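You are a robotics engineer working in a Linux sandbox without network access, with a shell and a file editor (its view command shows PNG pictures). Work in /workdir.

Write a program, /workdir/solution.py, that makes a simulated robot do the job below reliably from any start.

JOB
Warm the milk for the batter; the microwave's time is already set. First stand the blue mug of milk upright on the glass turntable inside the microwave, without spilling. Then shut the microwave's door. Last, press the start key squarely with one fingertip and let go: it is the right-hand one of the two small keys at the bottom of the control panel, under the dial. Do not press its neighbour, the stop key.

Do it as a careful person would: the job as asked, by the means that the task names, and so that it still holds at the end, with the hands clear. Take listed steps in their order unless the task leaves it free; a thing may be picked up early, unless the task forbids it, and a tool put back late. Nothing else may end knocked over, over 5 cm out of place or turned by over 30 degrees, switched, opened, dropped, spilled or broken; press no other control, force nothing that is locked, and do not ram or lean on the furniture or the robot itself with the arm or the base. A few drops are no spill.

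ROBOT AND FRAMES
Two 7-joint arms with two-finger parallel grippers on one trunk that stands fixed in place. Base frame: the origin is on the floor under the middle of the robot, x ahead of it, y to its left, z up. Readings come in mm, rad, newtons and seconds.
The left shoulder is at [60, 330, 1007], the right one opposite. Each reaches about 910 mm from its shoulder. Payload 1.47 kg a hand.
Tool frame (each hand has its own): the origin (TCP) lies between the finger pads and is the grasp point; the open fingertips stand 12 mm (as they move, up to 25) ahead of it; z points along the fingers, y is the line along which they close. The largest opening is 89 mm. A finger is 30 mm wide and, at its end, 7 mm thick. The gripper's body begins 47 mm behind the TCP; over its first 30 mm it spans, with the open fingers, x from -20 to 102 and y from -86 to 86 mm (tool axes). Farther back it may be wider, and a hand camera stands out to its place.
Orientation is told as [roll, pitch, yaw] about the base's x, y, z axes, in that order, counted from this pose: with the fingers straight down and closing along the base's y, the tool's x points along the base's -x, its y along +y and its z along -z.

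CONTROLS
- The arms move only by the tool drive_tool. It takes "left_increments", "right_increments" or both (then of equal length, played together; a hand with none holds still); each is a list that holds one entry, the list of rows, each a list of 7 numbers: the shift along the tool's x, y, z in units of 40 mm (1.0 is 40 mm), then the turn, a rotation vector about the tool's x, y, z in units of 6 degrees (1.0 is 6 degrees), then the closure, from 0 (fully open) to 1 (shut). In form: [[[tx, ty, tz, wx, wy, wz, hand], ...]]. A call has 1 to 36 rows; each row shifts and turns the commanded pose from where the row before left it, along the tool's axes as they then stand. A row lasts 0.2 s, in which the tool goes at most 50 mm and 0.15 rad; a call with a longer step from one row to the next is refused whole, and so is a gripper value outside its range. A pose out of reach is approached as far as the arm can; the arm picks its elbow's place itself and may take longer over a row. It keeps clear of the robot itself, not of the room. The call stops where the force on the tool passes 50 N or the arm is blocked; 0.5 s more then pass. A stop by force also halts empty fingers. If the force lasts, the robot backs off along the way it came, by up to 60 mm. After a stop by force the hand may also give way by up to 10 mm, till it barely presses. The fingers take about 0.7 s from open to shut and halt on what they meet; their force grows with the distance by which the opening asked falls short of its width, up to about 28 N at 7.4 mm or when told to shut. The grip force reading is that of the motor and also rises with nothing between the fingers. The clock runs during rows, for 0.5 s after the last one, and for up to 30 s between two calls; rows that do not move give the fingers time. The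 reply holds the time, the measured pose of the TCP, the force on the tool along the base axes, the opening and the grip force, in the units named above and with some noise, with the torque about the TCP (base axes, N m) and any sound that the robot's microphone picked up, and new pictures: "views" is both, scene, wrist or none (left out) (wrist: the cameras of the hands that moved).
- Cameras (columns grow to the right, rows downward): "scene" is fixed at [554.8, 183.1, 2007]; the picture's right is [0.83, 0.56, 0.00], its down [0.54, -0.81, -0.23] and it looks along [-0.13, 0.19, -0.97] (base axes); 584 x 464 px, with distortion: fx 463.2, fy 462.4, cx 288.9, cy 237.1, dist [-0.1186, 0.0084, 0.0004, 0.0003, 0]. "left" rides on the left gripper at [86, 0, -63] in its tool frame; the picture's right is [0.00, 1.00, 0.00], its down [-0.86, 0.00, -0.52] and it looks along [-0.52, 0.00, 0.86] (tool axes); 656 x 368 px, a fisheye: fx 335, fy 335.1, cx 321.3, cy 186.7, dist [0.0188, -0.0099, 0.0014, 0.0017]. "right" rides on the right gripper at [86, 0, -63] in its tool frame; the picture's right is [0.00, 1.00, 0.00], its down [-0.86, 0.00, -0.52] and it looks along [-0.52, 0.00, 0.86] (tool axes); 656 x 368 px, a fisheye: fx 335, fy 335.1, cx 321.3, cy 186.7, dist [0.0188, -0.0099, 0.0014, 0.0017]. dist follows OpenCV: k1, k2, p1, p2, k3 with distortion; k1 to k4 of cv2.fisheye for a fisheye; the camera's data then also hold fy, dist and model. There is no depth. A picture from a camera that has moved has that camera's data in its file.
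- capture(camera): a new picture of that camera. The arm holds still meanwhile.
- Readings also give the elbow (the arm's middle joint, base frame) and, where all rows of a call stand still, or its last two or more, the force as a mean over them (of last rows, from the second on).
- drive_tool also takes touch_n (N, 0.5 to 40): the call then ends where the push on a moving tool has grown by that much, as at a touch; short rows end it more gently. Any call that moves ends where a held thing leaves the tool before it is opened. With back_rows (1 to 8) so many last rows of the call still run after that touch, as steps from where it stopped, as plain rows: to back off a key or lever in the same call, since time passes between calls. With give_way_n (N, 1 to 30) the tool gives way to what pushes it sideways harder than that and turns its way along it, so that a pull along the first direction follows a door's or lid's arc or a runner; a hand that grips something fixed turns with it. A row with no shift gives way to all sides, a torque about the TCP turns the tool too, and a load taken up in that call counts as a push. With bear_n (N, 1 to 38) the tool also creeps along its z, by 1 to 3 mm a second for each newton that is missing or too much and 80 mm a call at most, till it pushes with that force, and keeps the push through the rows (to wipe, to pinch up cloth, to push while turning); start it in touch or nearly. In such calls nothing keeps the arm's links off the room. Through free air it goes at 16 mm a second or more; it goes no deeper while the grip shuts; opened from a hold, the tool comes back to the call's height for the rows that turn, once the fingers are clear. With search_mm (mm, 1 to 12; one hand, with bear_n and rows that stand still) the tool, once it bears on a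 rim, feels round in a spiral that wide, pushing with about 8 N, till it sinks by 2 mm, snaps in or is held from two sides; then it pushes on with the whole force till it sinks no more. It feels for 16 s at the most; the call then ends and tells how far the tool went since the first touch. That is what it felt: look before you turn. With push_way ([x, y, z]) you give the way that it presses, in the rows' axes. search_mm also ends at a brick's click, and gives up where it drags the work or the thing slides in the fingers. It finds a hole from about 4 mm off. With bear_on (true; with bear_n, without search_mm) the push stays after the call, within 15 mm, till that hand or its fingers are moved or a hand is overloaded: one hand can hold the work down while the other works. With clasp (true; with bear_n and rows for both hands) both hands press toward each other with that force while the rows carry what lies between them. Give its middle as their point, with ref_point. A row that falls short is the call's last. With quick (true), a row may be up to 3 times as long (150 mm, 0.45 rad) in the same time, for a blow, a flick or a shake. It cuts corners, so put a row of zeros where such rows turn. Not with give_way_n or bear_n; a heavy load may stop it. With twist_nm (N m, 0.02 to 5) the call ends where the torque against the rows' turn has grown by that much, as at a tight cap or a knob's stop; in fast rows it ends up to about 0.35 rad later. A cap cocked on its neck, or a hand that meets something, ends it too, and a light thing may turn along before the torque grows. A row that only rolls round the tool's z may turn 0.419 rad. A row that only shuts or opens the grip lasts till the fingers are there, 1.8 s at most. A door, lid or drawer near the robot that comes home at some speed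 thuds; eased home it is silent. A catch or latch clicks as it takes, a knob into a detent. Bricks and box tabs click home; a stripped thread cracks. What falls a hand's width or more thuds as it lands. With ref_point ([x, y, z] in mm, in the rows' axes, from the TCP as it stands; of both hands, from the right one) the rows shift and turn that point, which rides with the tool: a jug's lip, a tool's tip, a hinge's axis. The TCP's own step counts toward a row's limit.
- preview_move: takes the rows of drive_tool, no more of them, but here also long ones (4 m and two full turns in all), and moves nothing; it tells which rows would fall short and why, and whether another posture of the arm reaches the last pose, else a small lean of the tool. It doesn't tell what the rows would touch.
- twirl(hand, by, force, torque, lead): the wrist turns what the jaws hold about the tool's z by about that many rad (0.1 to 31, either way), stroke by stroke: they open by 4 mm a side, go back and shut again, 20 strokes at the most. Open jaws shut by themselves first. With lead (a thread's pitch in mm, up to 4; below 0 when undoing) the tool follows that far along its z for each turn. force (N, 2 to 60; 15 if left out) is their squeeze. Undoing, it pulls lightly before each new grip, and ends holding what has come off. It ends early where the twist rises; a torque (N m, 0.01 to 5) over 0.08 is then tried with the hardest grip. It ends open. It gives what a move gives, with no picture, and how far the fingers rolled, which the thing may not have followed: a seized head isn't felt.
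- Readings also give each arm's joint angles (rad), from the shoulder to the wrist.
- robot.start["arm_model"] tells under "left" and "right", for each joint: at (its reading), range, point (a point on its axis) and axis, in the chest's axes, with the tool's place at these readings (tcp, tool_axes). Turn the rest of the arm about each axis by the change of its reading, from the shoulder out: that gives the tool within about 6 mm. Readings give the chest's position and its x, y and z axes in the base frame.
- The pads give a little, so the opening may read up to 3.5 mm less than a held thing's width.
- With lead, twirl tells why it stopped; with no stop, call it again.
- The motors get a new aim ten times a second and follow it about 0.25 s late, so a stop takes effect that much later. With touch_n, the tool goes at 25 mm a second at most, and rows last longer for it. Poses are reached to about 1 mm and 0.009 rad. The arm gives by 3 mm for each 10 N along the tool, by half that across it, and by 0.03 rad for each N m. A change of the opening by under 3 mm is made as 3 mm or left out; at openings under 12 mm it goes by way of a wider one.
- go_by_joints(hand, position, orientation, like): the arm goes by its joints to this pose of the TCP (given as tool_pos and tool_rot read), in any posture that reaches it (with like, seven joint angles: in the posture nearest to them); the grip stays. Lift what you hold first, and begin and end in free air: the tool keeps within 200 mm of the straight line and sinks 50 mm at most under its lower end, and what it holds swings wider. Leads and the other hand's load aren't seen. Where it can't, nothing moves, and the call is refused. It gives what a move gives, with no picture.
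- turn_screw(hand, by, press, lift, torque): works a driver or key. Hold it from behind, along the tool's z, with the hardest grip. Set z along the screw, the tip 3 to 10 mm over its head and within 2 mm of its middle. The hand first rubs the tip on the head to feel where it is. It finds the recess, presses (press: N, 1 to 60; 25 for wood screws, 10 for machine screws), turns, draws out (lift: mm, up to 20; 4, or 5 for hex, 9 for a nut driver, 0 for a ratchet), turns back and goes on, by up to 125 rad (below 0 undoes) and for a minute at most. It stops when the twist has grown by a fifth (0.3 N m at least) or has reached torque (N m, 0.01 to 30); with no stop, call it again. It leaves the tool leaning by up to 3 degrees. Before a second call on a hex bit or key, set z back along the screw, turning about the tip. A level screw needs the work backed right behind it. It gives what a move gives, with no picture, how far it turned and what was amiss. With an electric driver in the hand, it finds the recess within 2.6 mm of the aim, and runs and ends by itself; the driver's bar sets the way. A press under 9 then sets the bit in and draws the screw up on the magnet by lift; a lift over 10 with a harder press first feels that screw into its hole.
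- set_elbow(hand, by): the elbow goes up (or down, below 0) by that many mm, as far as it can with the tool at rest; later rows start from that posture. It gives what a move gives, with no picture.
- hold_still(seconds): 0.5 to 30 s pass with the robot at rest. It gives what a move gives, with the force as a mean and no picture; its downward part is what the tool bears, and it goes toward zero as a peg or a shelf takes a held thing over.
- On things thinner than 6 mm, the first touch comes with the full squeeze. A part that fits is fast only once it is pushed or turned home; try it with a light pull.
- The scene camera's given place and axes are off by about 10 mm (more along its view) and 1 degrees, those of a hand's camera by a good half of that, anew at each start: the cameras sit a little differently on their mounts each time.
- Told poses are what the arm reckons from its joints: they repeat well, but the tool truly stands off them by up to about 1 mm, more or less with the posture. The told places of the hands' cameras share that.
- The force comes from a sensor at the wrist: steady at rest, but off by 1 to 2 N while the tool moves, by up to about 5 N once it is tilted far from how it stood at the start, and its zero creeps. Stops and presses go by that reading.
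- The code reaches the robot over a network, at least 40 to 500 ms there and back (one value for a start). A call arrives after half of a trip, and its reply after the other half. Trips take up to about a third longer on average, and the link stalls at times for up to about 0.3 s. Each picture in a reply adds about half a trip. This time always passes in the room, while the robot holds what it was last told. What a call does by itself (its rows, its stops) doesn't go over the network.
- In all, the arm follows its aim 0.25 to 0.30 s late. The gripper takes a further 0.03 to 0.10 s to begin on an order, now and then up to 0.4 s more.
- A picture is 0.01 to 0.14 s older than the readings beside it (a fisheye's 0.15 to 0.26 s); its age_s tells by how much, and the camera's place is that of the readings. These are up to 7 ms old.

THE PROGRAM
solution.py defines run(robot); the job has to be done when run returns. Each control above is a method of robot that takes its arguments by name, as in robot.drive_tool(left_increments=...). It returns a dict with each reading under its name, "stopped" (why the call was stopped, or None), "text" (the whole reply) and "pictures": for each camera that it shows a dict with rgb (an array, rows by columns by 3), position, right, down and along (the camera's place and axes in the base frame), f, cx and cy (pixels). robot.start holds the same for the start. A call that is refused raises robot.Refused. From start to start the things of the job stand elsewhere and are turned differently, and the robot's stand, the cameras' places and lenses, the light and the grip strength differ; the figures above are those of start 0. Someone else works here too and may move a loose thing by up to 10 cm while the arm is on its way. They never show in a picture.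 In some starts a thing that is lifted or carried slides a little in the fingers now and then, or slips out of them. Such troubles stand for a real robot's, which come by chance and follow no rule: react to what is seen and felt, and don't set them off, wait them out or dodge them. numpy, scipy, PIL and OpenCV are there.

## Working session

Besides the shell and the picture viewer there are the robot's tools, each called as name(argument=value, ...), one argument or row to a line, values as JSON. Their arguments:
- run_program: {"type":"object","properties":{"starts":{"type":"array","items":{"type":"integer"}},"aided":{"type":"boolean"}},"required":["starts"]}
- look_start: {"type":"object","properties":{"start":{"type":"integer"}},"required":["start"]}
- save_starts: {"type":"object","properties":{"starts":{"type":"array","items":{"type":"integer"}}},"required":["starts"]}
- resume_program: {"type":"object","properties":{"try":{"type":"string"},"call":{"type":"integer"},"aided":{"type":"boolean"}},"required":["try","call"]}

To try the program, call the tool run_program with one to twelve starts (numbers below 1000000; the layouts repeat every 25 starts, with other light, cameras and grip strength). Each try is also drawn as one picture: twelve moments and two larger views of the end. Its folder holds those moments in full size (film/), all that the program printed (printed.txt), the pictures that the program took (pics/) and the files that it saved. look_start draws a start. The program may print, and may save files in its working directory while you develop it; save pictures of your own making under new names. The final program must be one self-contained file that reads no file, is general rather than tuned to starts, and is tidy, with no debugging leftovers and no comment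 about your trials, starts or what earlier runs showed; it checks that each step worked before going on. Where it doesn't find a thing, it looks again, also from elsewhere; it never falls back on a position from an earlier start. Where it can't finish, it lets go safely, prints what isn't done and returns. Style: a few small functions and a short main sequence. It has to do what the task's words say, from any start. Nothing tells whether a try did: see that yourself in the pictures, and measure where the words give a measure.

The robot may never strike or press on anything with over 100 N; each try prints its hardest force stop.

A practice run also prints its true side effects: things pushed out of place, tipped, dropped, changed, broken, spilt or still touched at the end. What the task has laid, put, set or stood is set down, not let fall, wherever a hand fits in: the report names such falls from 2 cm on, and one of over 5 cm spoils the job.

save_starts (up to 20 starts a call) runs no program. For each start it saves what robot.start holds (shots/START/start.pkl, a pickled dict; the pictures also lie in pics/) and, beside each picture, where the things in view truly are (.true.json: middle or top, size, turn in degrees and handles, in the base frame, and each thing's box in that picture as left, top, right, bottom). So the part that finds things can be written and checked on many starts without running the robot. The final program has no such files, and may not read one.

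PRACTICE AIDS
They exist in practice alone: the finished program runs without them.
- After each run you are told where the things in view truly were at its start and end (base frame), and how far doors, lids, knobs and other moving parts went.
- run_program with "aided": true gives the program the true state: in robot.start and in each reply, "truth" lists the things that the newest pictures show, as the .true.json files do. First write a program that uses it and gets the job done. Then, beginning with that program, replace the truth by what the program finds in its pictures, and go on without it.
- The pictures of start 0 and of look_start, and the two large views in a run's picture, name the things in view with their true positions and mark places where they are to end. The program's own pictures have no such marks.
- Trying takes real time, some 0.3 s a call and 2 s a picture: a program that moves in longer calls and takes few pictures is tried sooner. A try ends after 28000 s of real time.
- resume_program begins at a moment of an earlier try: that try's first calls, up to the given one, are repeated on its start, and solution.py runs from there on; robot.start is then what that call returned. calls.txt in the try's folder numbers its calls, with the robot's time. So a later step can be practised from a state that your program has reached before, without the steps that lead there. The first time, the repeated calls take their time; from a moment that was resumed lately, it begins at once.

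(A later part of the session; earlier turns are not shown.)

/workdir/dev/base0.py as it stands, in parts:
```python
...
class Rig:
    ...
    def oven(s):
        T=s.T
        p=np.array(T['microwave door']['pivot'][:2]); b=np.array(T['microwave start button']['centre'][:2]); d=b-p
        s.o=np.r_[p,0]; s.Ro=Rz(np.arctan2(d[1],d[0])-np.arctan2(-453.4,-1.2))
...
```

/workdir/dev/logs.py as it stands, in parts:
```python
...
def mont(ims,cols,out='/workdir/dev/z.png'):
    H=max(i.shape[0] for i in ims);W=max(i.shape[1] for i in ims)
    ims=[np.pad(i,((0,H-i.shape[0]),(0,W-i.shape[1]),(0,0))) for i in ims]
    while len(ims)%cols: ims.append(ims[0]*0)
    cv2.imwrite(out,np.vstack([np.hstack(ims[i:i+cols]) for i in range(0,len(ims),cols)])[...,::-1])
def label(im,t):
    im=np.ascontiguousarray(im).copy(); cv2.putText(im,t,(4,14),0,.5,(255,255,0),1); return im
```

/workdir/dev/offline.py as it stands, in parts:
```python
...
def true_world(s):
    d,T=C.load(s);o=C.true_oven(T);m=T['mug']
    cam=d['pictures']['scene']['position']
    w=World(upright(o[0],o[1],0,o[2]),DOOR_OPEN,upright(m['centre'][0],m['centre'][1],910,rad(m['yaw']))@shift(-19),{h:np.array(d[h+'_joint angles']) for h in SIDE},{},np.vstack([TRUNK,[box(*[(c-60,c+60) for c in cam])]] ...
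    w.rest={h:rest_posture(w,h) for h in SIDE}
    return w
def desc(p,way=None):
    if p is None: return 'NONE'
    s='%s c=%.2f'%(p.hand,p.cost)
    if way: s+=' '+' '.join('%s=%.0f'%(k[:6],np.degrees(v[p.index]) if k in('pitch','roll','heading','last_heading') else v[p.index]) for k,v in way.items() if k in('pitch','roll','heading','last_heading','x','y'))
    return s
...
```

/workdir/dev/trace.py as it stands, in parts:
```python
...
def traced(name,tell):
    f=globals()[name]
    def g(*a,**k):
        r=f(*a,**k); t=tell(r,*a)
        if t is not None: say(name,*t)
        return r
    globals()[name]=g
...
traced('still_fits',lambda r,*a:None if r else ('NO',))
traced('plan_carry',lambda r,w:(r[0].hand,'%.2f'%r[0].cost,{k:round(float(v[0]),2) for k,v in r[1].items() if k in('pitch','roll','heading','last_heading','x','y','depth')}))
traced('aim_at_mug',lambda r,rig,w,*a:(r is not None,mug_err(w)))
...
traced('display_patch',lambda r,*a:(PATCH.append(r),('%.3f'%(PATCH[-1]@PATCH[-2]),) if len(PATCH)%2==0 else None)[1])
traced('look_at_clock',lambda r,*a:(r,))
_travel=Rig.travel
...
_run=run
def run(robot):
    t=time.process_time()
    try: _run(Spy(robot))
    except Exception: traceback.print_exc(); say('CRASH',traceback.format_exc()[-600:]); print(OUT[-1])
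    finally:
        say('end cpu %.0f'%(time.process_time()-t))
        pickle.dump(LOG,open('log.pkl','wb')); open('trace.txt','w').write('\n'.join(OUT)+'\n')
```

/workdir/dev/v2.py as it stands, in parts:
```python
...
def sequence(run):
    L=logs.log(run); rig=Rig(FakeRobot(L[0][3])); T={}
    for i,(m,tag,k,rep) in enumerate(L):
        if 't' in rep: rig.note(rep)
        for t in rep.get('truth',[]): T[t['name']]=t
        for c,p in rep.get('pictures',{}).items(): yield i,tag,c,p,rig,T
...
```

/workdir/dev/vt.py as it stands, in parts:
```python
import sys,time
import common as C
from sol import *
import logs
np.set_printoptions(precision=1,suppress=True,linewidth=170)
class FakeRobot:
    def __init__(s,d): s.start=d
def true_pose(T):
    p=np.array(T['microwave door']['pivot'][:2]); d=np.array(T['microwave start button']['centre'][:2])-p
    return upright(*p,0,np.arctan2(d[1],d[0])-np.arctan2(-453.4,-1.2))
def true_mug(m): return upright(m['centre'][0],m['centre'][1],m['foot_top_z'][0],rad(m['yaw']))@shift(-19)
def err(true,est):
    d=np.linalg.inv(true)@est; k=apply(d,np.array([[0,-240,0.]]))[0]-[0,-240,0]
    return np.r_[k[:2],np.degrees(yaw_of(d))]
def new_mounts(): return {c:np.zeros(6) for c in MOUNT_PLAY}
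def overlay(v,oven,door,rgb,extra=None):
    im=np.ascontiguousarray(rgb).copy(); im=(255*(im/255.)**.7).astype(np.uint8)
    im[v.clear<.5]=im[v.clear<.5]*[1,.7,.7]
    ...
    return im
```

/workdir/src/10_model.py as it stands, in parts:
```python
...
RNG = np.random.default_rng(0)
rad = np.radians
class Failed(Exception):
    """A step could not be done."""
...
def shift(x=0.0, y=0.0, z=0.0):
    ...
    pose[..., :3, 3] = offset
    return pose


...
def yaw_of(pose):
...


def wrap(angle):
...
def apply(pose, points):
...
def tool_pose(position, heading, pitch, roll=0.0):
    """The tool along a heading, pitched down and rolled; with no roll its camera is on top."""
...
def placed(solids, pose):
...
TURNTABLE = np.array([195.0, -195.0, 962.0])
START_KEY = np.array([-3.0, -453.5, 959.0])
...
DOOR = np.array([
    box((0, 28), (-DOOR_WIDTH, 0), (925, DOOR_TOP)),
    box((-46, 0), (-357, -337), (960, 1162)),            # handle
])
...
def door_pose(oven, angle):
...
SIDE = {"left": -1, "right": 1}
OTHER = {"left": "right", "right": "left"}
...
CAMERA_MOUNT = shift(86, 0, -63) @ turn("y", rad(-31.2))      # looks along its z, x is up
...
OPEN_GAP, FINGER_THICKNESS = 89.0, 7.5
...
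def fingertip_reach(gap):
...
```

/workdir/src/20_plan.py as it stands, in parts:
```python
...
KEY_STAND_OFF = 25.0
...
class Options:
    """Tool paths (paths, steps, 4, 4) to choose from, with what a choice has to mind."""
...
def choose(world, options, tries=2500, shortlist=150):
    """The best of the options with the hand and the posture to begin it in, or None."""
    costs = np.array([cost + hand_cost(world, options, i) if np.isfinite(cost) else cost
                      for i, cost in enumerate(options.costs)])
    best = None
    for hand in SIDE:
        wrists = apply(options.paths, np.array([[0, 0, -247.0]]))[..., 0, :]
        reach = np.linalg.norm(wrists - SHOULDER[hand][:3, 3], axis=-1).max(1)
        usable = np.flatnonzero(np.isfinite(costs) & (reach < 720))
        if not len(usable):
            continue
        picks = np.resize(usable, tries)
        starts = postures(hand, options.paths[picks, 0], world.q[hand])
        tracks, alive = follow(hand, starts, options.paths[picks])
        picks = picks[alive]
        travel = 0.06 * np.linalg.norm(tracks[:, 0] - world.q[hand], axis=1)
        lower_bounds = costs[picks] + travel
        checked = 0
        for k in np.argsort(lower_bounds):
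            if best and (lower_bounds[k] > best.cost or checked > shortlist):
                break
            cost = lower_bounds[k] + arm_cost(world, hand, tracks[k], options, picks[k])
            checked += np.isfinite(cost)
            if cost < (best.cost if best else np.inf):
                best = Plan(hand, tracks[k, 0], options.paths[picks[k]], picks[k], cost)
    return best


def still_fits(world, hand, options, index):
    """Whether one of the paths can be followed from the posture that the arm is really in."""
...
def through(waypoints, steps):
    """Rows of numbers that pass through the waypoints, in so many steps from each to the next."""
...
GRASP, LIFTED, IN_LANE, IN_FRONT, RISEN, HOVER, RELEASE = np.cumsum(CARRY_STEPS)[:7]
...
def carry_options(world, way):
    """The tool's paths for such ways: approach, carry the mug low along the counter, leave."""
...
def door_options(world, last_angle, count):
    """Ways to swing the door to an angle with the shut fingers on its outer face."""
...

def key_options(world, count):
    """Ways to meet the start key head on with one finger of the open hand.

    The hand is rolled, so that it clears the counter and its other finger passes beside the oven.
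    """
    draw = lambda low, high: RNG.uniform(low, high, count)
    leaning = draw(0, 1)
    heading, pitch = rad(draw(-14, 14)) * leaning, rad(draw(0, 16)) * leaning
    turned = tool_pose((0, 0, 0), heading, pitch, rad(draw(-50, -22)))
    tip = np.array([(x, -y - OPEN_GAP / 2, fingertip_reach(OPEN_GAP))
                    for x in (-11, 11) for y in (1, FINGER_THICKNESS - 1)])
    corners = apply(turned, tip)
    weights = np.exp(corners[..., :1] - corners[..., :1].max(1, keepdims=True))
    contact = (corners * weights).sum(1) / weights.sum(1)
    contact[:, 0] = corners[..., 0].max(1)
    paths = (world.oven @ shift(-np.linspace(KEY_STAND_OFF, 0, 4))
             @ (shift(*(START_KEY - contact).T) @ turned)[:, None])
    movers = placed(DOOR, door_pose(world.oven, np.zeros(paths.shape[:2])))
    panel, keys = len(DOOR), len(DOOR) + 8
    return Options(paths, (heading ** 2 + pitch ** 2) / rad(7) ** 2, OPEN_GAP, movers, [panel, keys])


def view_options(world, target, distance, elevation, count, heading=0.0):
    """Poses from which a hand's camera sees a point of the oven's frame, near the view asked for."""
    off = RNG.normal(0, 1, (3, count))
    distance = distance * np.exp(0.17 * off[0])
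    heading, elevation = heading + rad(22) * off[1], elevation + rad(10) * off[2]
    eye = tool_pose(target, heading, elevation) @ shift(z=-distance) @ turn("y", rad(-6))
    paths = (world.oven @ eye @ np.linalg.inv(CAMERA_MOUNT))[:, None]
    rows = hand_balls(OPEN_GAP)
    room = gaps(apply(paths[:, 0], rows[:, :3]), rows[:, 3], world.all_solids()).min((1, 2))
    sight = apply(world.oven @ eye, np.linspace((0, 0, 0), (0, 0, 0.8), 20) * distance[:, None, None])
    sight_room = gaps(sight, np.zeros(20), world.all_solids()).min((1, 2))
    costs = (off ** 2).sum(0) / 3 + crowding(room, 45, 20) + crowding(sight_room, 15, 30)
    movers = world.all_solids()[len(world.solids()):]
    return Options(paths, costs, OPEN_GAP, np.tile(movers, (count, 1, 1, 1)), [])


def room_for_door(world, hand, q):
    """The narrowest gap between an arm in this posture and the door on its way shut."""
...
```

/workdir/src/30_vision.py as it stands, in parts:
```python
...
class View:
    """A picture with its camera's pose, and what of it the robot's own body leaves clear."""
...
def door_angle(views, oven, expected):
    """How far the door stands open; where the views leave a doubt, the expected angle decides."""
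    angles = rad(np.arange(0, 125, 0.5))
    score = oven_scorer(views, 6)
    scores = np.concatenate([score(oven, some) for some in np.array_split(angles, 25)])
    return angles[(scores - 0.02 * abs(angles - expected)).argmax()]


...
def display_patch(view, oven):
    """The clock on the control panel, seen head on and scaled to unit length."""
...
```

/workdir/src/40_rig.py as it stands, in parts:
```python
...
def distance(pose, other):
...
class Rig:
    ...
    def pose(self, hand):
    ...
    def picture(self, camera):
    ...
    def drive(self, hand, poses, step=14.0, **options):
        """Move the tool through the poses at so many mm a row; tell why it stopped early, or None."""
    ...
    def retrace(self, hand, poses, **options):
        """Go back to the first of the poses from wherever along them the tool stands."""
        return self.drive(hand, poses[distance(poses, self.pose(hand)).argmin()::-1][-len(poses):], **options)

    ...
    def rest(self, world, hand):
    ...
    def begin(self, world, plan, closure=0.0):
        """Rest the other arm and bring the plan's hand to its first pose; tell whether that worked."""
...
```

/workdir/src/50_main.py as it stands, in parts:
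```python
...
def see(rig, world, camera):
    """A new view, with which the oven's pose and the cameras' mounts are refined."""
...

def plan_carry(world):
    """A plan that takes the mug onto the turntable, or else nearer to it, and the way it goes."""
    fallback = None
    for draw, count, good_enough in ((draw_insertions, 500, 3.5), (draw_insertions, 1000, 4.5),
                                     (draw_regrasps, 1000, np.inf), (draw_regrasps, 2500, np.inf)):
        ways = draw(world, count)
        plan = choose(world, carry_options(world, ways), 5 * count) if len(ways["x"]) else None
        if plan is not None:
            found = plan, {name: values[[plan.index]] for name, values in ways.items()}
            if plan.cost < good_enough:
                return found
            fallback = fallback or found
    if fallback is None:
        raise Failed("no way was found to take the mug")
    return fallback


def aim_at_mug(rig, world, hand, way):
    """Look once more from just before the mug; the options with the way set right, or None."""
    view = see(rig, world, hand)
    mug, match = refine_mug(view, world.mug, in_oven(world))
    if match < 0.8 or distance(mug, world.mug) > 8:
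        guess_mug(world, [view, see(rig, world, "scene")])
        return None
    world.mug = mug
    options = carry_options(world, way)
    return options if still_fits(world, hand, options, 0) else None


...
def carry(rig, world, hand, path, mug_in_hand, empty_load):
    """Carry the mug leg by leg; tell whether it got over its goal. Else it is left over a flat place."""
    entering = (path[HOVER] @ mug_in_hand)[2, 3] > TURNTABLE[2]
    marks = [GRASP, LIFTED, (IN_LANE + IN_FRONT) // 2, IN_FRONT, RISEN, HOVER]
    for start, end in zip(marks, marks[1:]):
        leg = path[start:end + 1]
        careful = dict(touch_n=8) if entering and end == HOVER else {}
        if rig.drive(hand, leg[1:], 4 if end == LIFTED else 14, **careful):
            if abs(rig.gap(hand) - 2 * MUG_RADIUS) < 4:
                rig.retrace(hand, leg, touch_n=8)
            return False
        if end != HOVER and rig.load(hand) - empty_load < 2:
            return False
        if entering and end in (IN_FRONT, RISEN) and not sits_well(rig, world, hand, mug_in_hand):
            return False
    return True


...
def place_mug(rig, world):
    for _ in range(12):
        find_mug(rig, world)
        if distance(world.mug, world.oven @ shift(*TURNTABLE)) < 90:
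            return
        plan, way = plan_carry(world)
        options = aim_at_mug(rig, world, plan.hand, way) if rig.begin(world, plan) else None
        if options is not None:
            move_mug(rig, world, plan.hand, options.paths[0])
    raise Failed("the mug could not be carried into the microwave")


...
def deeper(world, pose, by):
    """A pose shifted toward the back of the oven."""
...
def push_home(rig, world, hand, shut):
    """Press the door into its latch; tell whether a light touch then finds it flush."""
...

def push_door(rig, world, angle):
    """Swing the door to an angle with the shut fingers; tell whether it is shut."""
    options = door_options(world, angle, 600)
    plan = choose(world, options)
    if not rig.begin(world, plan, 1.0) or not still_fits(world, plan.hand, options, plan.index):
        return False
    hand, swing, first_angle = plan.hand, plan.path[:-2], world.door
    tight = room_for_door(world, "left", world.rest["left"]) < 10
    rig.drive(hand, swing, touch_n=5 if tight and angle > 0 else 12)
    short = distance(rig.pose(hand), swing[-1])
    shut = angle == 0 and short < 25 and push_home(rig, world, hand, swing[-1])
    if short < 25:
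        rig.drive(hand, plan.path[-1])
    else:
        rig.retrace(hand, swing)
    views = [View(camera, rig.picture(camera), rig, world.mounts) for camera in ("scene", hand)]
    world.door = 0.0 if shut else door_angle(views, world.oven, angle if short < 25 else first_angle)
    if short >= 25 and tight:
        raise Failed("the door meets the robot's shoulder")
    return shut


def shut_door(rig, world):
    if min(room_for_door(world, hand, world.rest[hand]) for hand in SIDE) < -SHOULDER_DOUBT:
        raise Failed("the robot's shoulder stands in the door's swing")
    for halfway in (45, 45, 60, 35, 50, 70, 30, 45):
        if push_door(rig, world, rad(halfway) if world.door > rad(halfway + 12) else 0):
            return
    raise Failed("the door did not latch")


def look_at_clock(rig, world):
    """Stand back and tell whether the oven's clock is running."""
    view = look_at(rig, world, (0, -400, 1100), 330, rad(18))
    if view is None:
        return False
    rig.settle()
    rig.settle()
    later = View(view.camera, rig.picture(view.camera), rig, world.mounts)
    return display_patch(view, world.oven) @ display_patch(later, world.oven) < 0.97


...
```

```bash
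cd /workdir; cat runs/013_start0/trace.txt; echo; cat runs/013_start10/trace.txt
```

```text
0 0s find_oven [-0.2 -3.5  0.5] door 100.0
15 37s see scene 0.95 [-0.3 -3.2  0.5]
31 72s see right 0.94 [-0.8 -0.4  0.7]
31 72s search_mug 0.39
31 72s search_mug 1.51
31 72s guess_mug True [  -0.     2.5    0.  -157.4]
39 94s see right 0.62 [-0.6 -0.3  0.5]
39 94s search_mug 1.77
39 94s inspect_mug True [ 0.4  1.1  0.  -0.8]
39 94s plan_carry left 1.74 {'pitch': 0.23, 'roll': 0.0, 'depth': 31.55, 'heading': -0.71, 'last_heading': 0.23, 'x': 178.62, 'y': -195.85}
50 128s see left 0.60 [-0.  -0.3  0.4]
50 128s aim_at_mug True [ 1.4  0.5  0.  -0.8]
61 157s slide_of -1.2 0.7 0.70
65 164s slide_of -0.9 1.1 0.61
66 176s carry True gap 77.3 load 4.0
68 183s set_down z 962.0
72 200s see left 1.00 [0.5 0.8 0.4]
72 200s search_mug 1.04
72 200s inspect_mug True [-5.2 -1.2  0.  -1.9]
94 258s push_door False 45 -> 44.0
104 299s drive ['heard: click']
106 305s push_home True 4.0
111 311s push_door True 0 -> 0.0
132 359s see left 1.00 [0.6 0.3 0.4]
134 370s drive ['heard: click']
151 411s see right 0.83 [0.4 0.8 0.4]
155 418s display_patch 1.000
155 418s look_at_clock False
155 418s end cpu 33

0 0s find_oven [ 0.4 -2.   0.2] door 99.5
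16 36s see scene 0.84 [ 0.8 -2.2  0.2]
32 68s see left 0.90 [ 1.1 -1.5  0.2]
32 68s search_mug 0.66
32 68s search_mug 1.33
32 68s guess_mug True [-1.4 -0.3  0.  -1.2]
46 105s see right 1.00 [ 1.1 -1.2  0.2]
46 105s search_mug 1.72
46 105s inspect_mug True [-0.8 -0.1  0.   1. ]
46 105s plan_carry left 1.24 {'pitch': 1.48, 'roll': 3.14, 'depth': 20.12, 'heading': 0.81, 'last_heading': 3.86, 'x': -75.71, 'y': -233.0}
61 148s see left 0.97 [ 1.3 -1.4  0.1]
61 148s aim_at_mug True [-0.5 -0.5  0.   1. ]
75 190s carry True gap 77.9 load 4.3
77 196s set_down z 911.1
88 221s see left 0.98 [ 1.3 -1.4  0.1]
88 221s search_mug 1.62
88 221s inspect_mug True [ 1.5 -0.3  0.   4.2]
88 221s plan_carry left 1.99 {'pitch': 0.26, 'roll': 0.0, 'depth': 31.88, 'heading': 0.3, 'last_heading': 0.1, 'x': 174.58, 'y': -208.17}
94 235s see left 0.96 [ 1.3 -1.5  0.1]
94 235s aim_at_mug True [ 1.2 -0.3  0.   4.2]
105 258s slide_of -1.1 1.0 0.82
106 261s drive ['stopped in row 9 (left hand): the held thing left the tool; the commanded pose is now the ']
106 261s carry False gap 19.9 load 0.8
107 263s set_down z 981.3
112 272s see left 0.99 [ 1.3 -1.6  0.1]
112 272s search_mug 1.57
112 272s inspect_mug True [0.9 0.7 0.  0.1]
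112 272s plan_carry left 1.53 {'pitch': 0.24, 'roll': 0.0, 'depth': 39.49, 'heading': 0.35, 'last_heading': 0.26, 'x': 181.38, 'y': -192.67}
118 288s see left 0.97 [ 1.3 -1.6  0.1]
118 288s aim_at_mug True [0.2 0.4 0.  0.1]
129 311s slide_of -0.9 0.4 0.75
133 316s slide_of -0.7 0.2 0.70
134 329s carry True gap 77.9 load 4.1
136 335s set_down z 962.1
163 403s see right 0.98 [ 1.2 -1.6  0.2]
163 403s search_mug 1.01
163 403s inspect_mug True [-3.7 -1.5  0.   0.4]
188 474s push_door False 45 -> 36.0
199 515s drive ['heard: click']
201 521s push_home True 3.9
206 526s push_door True 0 -> 0.0
221 566s see right 1.00 [ 1.2 -1.6  0.2]
223 578s drive ['heard: click']
250 638s see left 0.70 [ 1.1 -1.6  0.2]
254 644s display_patch 1.000
254 644s look_at_clock False
254 644s end cpu 62
```

View /workdir/runs/013_start10/film.png

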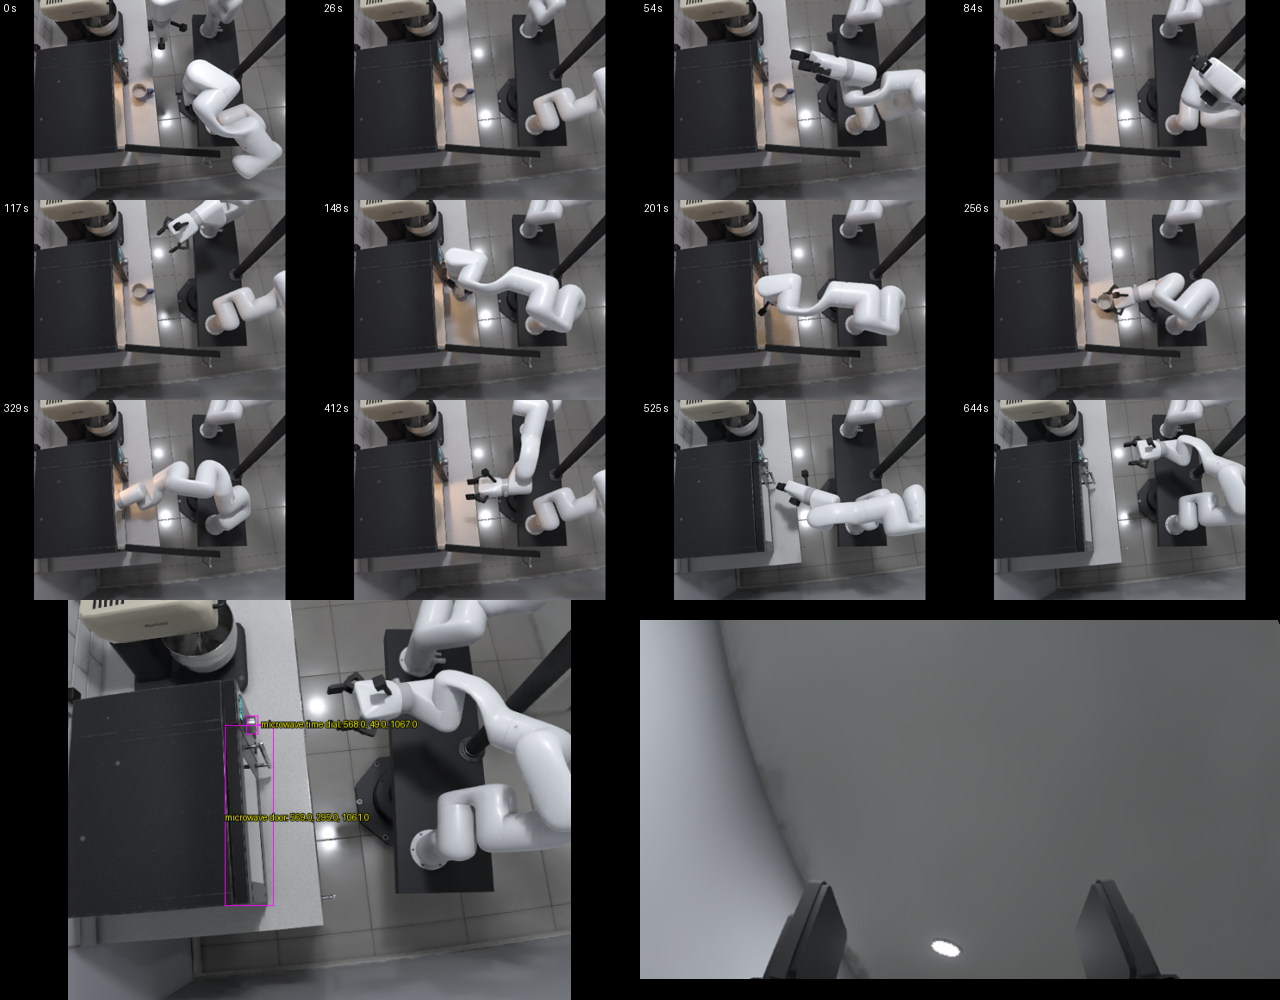

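```bash
cd /workdir/dev; cat > v8.py <<'EOF'
from v2 import *
run=sys.argv[1]; idx=list(map(int,sys.argv[2:])); ims=[]
for i,tag,c,p,rig,T in sequence(run):
    if i in idx: ims.append(logs.label(p['rgb'],'%d %s door %s'%(i,c,T.get('microwave door',{}).get('now'))))
logs.mont(ims,3)
EOF
python3 v8.py 013_start10 186 188 250 254 221 105; sed -n 180,192p ../runs/013_start10/calls.txt | cut -c1-200
```

```text
180 447.8 s drive_tool
181 450.6 s drive_tool
182 453.4 s drive_tool
183 468.1 s drive_tool
184 470.5 s drive_tool
185 471.7 s hold_still
186 472.0 s capture
187 473.5 s hold_still
188 473.7 s capture
189 482.3 s drive_tool
190 485.1 s drive_tool
191 486.4 s go_by_joints
192 489.2 s drive_tool
```

View /workdir/dev/z.png

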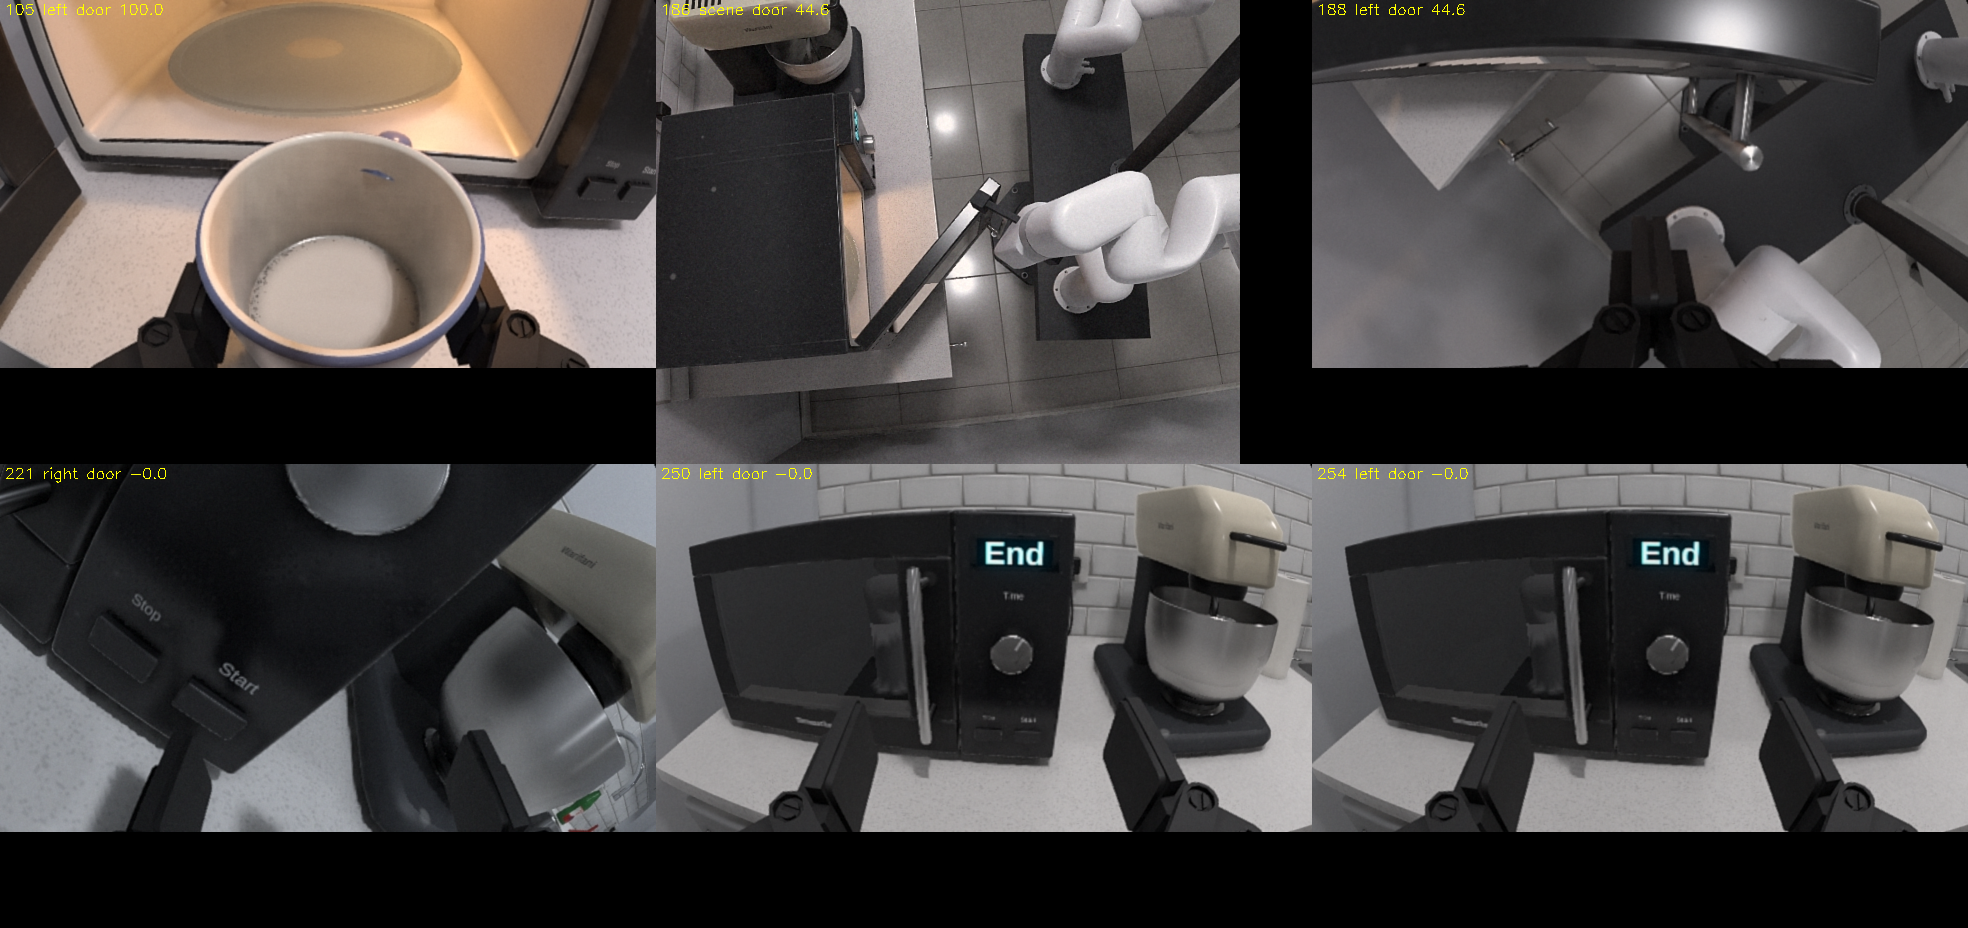

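```bash
cd /workdir; cat > dev/ed.py <<'EOF'
def sub(path,a,b,n=1):
    path='/workdir/'+path; s=open(path).read(); assert s.count(a)>=1,(path,a); open(path,'w').write(s.replace(a,b) if n==0 else s.replace(a,b,n))
def between(path,a,b,new):
    path='/workdir/'+path; s=open(path).read(); i=s.index(a); j=s.index(b,i) if b else len(s); open(path,'w').write(s[:i]+new+s[j:])
M,P,V,R,N='src/10_model.py','src/20_plan.py','src/30_vision.py','src/40_rig.py','src/50_main.py'
EOF
cd dev; python3 - <<'EOF'
from ed import *
between(P,'def key_options','def view_options','''KEY_STEPS = [9, 3]


def key_options(world, count):
    """Ways from a view of the clock to the start key, met head on by one finger of the open hand.

    The hand is rolled, so that it clears the counter and its other finger passes beside the oven.
    """
    draw = lambda low, high: RNG.uniform(low, high, count)
    leaning = draw(0, 1)
    heading, pitch, roll = rad(draw(-14, 14)) * leaning, rad(draw(0, 16)) * leaning, rad(draw(-50, -22))
    tip = np.array([(x, -y - OPEN_GAP / 2, fingertip_reach(OPEN_GAP))
                    for x in (-11, 11) for y in (1, FINGER_THICKNESS - 1)])
    corners = apply(tool_pose((0, 0, 0), heading, pitch, roll), tip)
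    weights = np.exp(corners[..., :1] - corners[..., :1].max(1, keepdims=True))
    contact = (corners * weights).sum(1) / weights.sum(1)
    contact[:, 0] = corners[..., 0].max(1)
    x, y, z = (START_KEY - contact).T
    spots = through([(draw(-190, -110), draw(-470, -400), draw(1140, 1190), heading, pitch, roll * draw(0, 0.5)),
                     (x - KEY_STAND_OFF, y, z, heading, pitch, roll), (x, y, z, heading, pitch, roll)], KEY_STEPS)
    spots = np.moveaxis(spots, -1, 0)
    paths = world.oven @ tool_pose(spots[:3], *spots[3:])
    movers = placed(DOOR, door_pose(world.oven, np.zeros(paths.shape[:2])))
    panel, keys = len(DOOR), len(DOOR) + 8
    return Options(paths, (heading ** 2 + pitch ** 2) / rad(7) ** 2, OPEN_GAP, movers, [panel, keys])


''')
sub(P,'''        travel = 0.06 * np.linalg.norm(tracks[:, 0] - world.q[hand], axis=1)
''','''        travel = (0.06 * np.linalg.norm(tracks[:, 0] - world.q[hand], axis=1)
                  + 0.12 * np.linalg.norm(world.rest[OTHER[hand]] - world.q[OTHER[hand]]))
''')
sub(V,'''    return angles[(scores - 0.02 * abs(angles - expected)).argmax()]
''','''    return angles[(scores - 0.03 * np.minimum(abs(angles - expected), 0.3)).argmax()]
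''')
between(N,'def plan_carry','def aim_at_mug','''def plan_carry(world, leniency):
    """A plan that takes the mug onto the turntable, or else nearer to it, and the way that it goes."""
    fallback = None
    for draw, count, good_enough in ((draw_insertions, 500, 3), (draw_insertions, 1000, 4 + leniency),
                                     (draw_regrasps, 1000, np.inf), (draw_regrasps, 2500, np.inf)):
        ways = draw(world, count)
        plan = choose(world, carry_options(world, ways), 5 * count) if len(ways["x"]) else None
        if plan is not None:
            fallback = plan, {name: values[[plan.index]] for name, values in ways.items()}
            if plan.cost < good_enough:
                break
    if fallback is None:
        raise Failed("no way was found to take the mug")
    return fallback


''')
sub(N,'''    for _ in range(12):
        find_mug''','''    for attempt in range(12):
        find_mug''')
sub(N,'plan_carry(world)\n','plan_carry(world, attempt)\n')
sub(N,'''        careful = dict(touch_n=8) if entering and end == HOVER else {}
        if rig.drive(hand, leg[1:], 4 if end == LIFTED else 14, **careful):
''','''        if rig.drive(hand, leg[1:], 4 if end == LIFTED else 14):
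''')
between(N,'def push_door','def shut_door','''def push_door(rig, world, angle):
    """Swing the door to an angle with the shut fingers; tell whether it is shut."""
    options = door_options(world, angle, 600)
    plan = choose(world, options)
    if not rig.begin(world, plan, 1.0) or not still_fits(world, plan.hand, options, plan.index):
        return False
    hand, swing = plan.hand, plan.path[:-2]
    near_shoulder = min(room_for_door(world, side, world.rest[side]) for side in SIDE) < 10
    rig.drive(hand, swing, touch_n=5 if near_shoulder else 12)
    reached = distance(swing, rig.pose(hand)).argmin()
    through_swing = distance(swing[-1], rig.pose(hand)) < 25
    shut = angle == 0 and through_swing and push_home(rig, world, hand, swing[-1])
    rig.drive(hand, plan.path[-1] if through_swing else swing[reached::-1])
    expected = wrap(yaw_of(world.oven) - options.movers[plan.index, reached, 0, 6])
    view = View("scene", rig.picture("scene"), rig, world.mounts)
    world.door = 0.0 if shut else door_angle([view], world.oven, expected)
    if near_shoulder and not through_swing:
        raise Failed("the door meets the robot's shoulder")
    return shut


''')
between(N,'def look_at_clock','def run(','''def press_key(rig, world, plan, force):
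    """Press the start key, if the panel is seen where it should be; tell whether the clock changed."""
    hand, planned_for = plan.hand, world.oven
    before = display_patch(see(rig, world, hand), world.oven)
    way_in = plan.path[:KEY_STEPS[0] + 1]
    if not rig.drive(hand, way_in) and see(rig, world, hand).agreement > 0.6:
        near, key = world.oven @ np.linalg.inv(planned_for) @ plan.path[[KEY_STEPS[0], -1]]
        if not rig.drive(hand, [near, deeper(world, key, -4)], 4, touch_n=4):
            rig.drive(hand, deeper(world, key, 8 + 0.3 * force), 0.6, touch_n=force)
        rig.drive(hand, near, 6)
    rig.retrace(hand, way_in)
    after = display_patch(View(hand, rig.picture(hand), rig, world.mounts), world.oven)
    return before @ after < 0.93


def press_start(rig, world):
    for force in (8, 10, 15, 25, 35):
        options, clicks = key_options(world, 400), rig.clicks
        plan = choose(world, options)
        if rig.begin(world, plan) and still_fits(world, plan.hand, options, plan.index):
            if press_key(rig, world, plan, force):
                return
            if rig.clicks > clicks:
                raise Failed("the key clicked, but the clock was not seen to run")
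    raise Failed("the start key could not be pressed")


''')
sub(R,'poses[distance(poses, self.pose(hand)).argmin()::-1][-len(poses):]','poses[distance(poses, self.pose(hand)).argmin()::-1]')
sub('dev/trace.py',"traced('look_at_clock',lambda r,*a:(r,))","traced('press_key',lambda r,*a:(r,))")
sub('dev/trace.py',"lambda r,w:(r[0].hand","lambda r,w,k:(r[0].hand")
EOF
cat > t15.py <<'EOF'
from offline import *
for s in map(int,sys.argv[1:]):
    w=true_world(s); w.q.update(w.rest); w.mug=w.oven@shift(*TURNTABLE); w.door=0; out=[]
    for k in range(2):
        p=choose(w,key_options(w,400)); out.append(desc(p))
        if p:
            cam=p.path[0]@CAMERA_MOUNT; d=apply(np.linalg.inv(cam)@w.oven,np.array([[0,-431,1152.]]))[0]; out.append('up %.0f side %.0f'%(np.degrees(np.arctan2(d[0],d[2])),np.degrees(np.arctan2(d[1],d[2]))))
    print(s,*out,flush=True)
EOF
./build.sh dev/trace.py; export OMP_NUM_THREADS=1; (python3 t15.py $(seq 0 12) > o1.txt 2>&1 &  python3 t15.py $(seq 13 24) > o2.txt 2>&1; wait); cat o1.txt o2.txt
```

```text
0 left c=0.51 up 11 side -8 left c=0.49 up 8 side -0
1 right c=3.97 up 4 side -3 right c=3.67 up 13 side 4
2 right c=0.43 up 12 side -8 right c=0.44 up 2 side -10
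3 right c=0.44 up 7 side 5 right c=0.43 up 10 side -9
4 right c=0.77 up 5 side -5 right c=0.75 up 5 side 3
5 right c=1.11 up 0 side 2 right c=1.30 up 4 side 1
6 right c=1.36 up 2 side -4 right c=1.55 up 8 side -7
7 right c=0.43 up 11 side -4 right c=0.45 up 12 side 3
8 right c=1.60 up 5 side -4 right c=1.60 up 1 side -11
9 right c=0.43 up 10 side -5 right c=0.43 up 8 side -2
10 right c=0.55 up 1 side -3 right c=0.55 up 5 side 1
11 left c=0.53 up 0 side -7 left c=0.54 up 2 side -6
12 right c=0.54 up -0 side 4 right c=0.51 up 12 side -9
13 right c=0.45 up 2 side -3 right c=0.45 up 12 side -5
14 right c=3.73 up 8 side -6 right c=3.75 up 4 side 3
15 right c=2.18 up 0 side 2 right c=2.10 up 0 side 2
16 right c=2.35 up -0 side 0 right c=1.89 up 7 side -2
17 right c=0.62 up 11 side 4 right c=0.57 up 8 side -2
18 right c=0.45 up 5 side -5 right c=0.44 up 1 side -3
19 right c=0.54 up 1 side -4 right c=0.54 up -1 side -1
20 right c=1.21 up 9 side 3 right c=1.21 up 8 side -6
21 right c=0.44 up 9 side -9 right c=0.43 up 8 side -7
22 right c=0.80 up 5 side 6 right c=0.79 up 3 side 8
23 right c=0.47 up 8 side 4 right c=0.45 up 6 side 6
24 right c=0.59 up 9 side 5 right c=0.56 up 3 side 5
```

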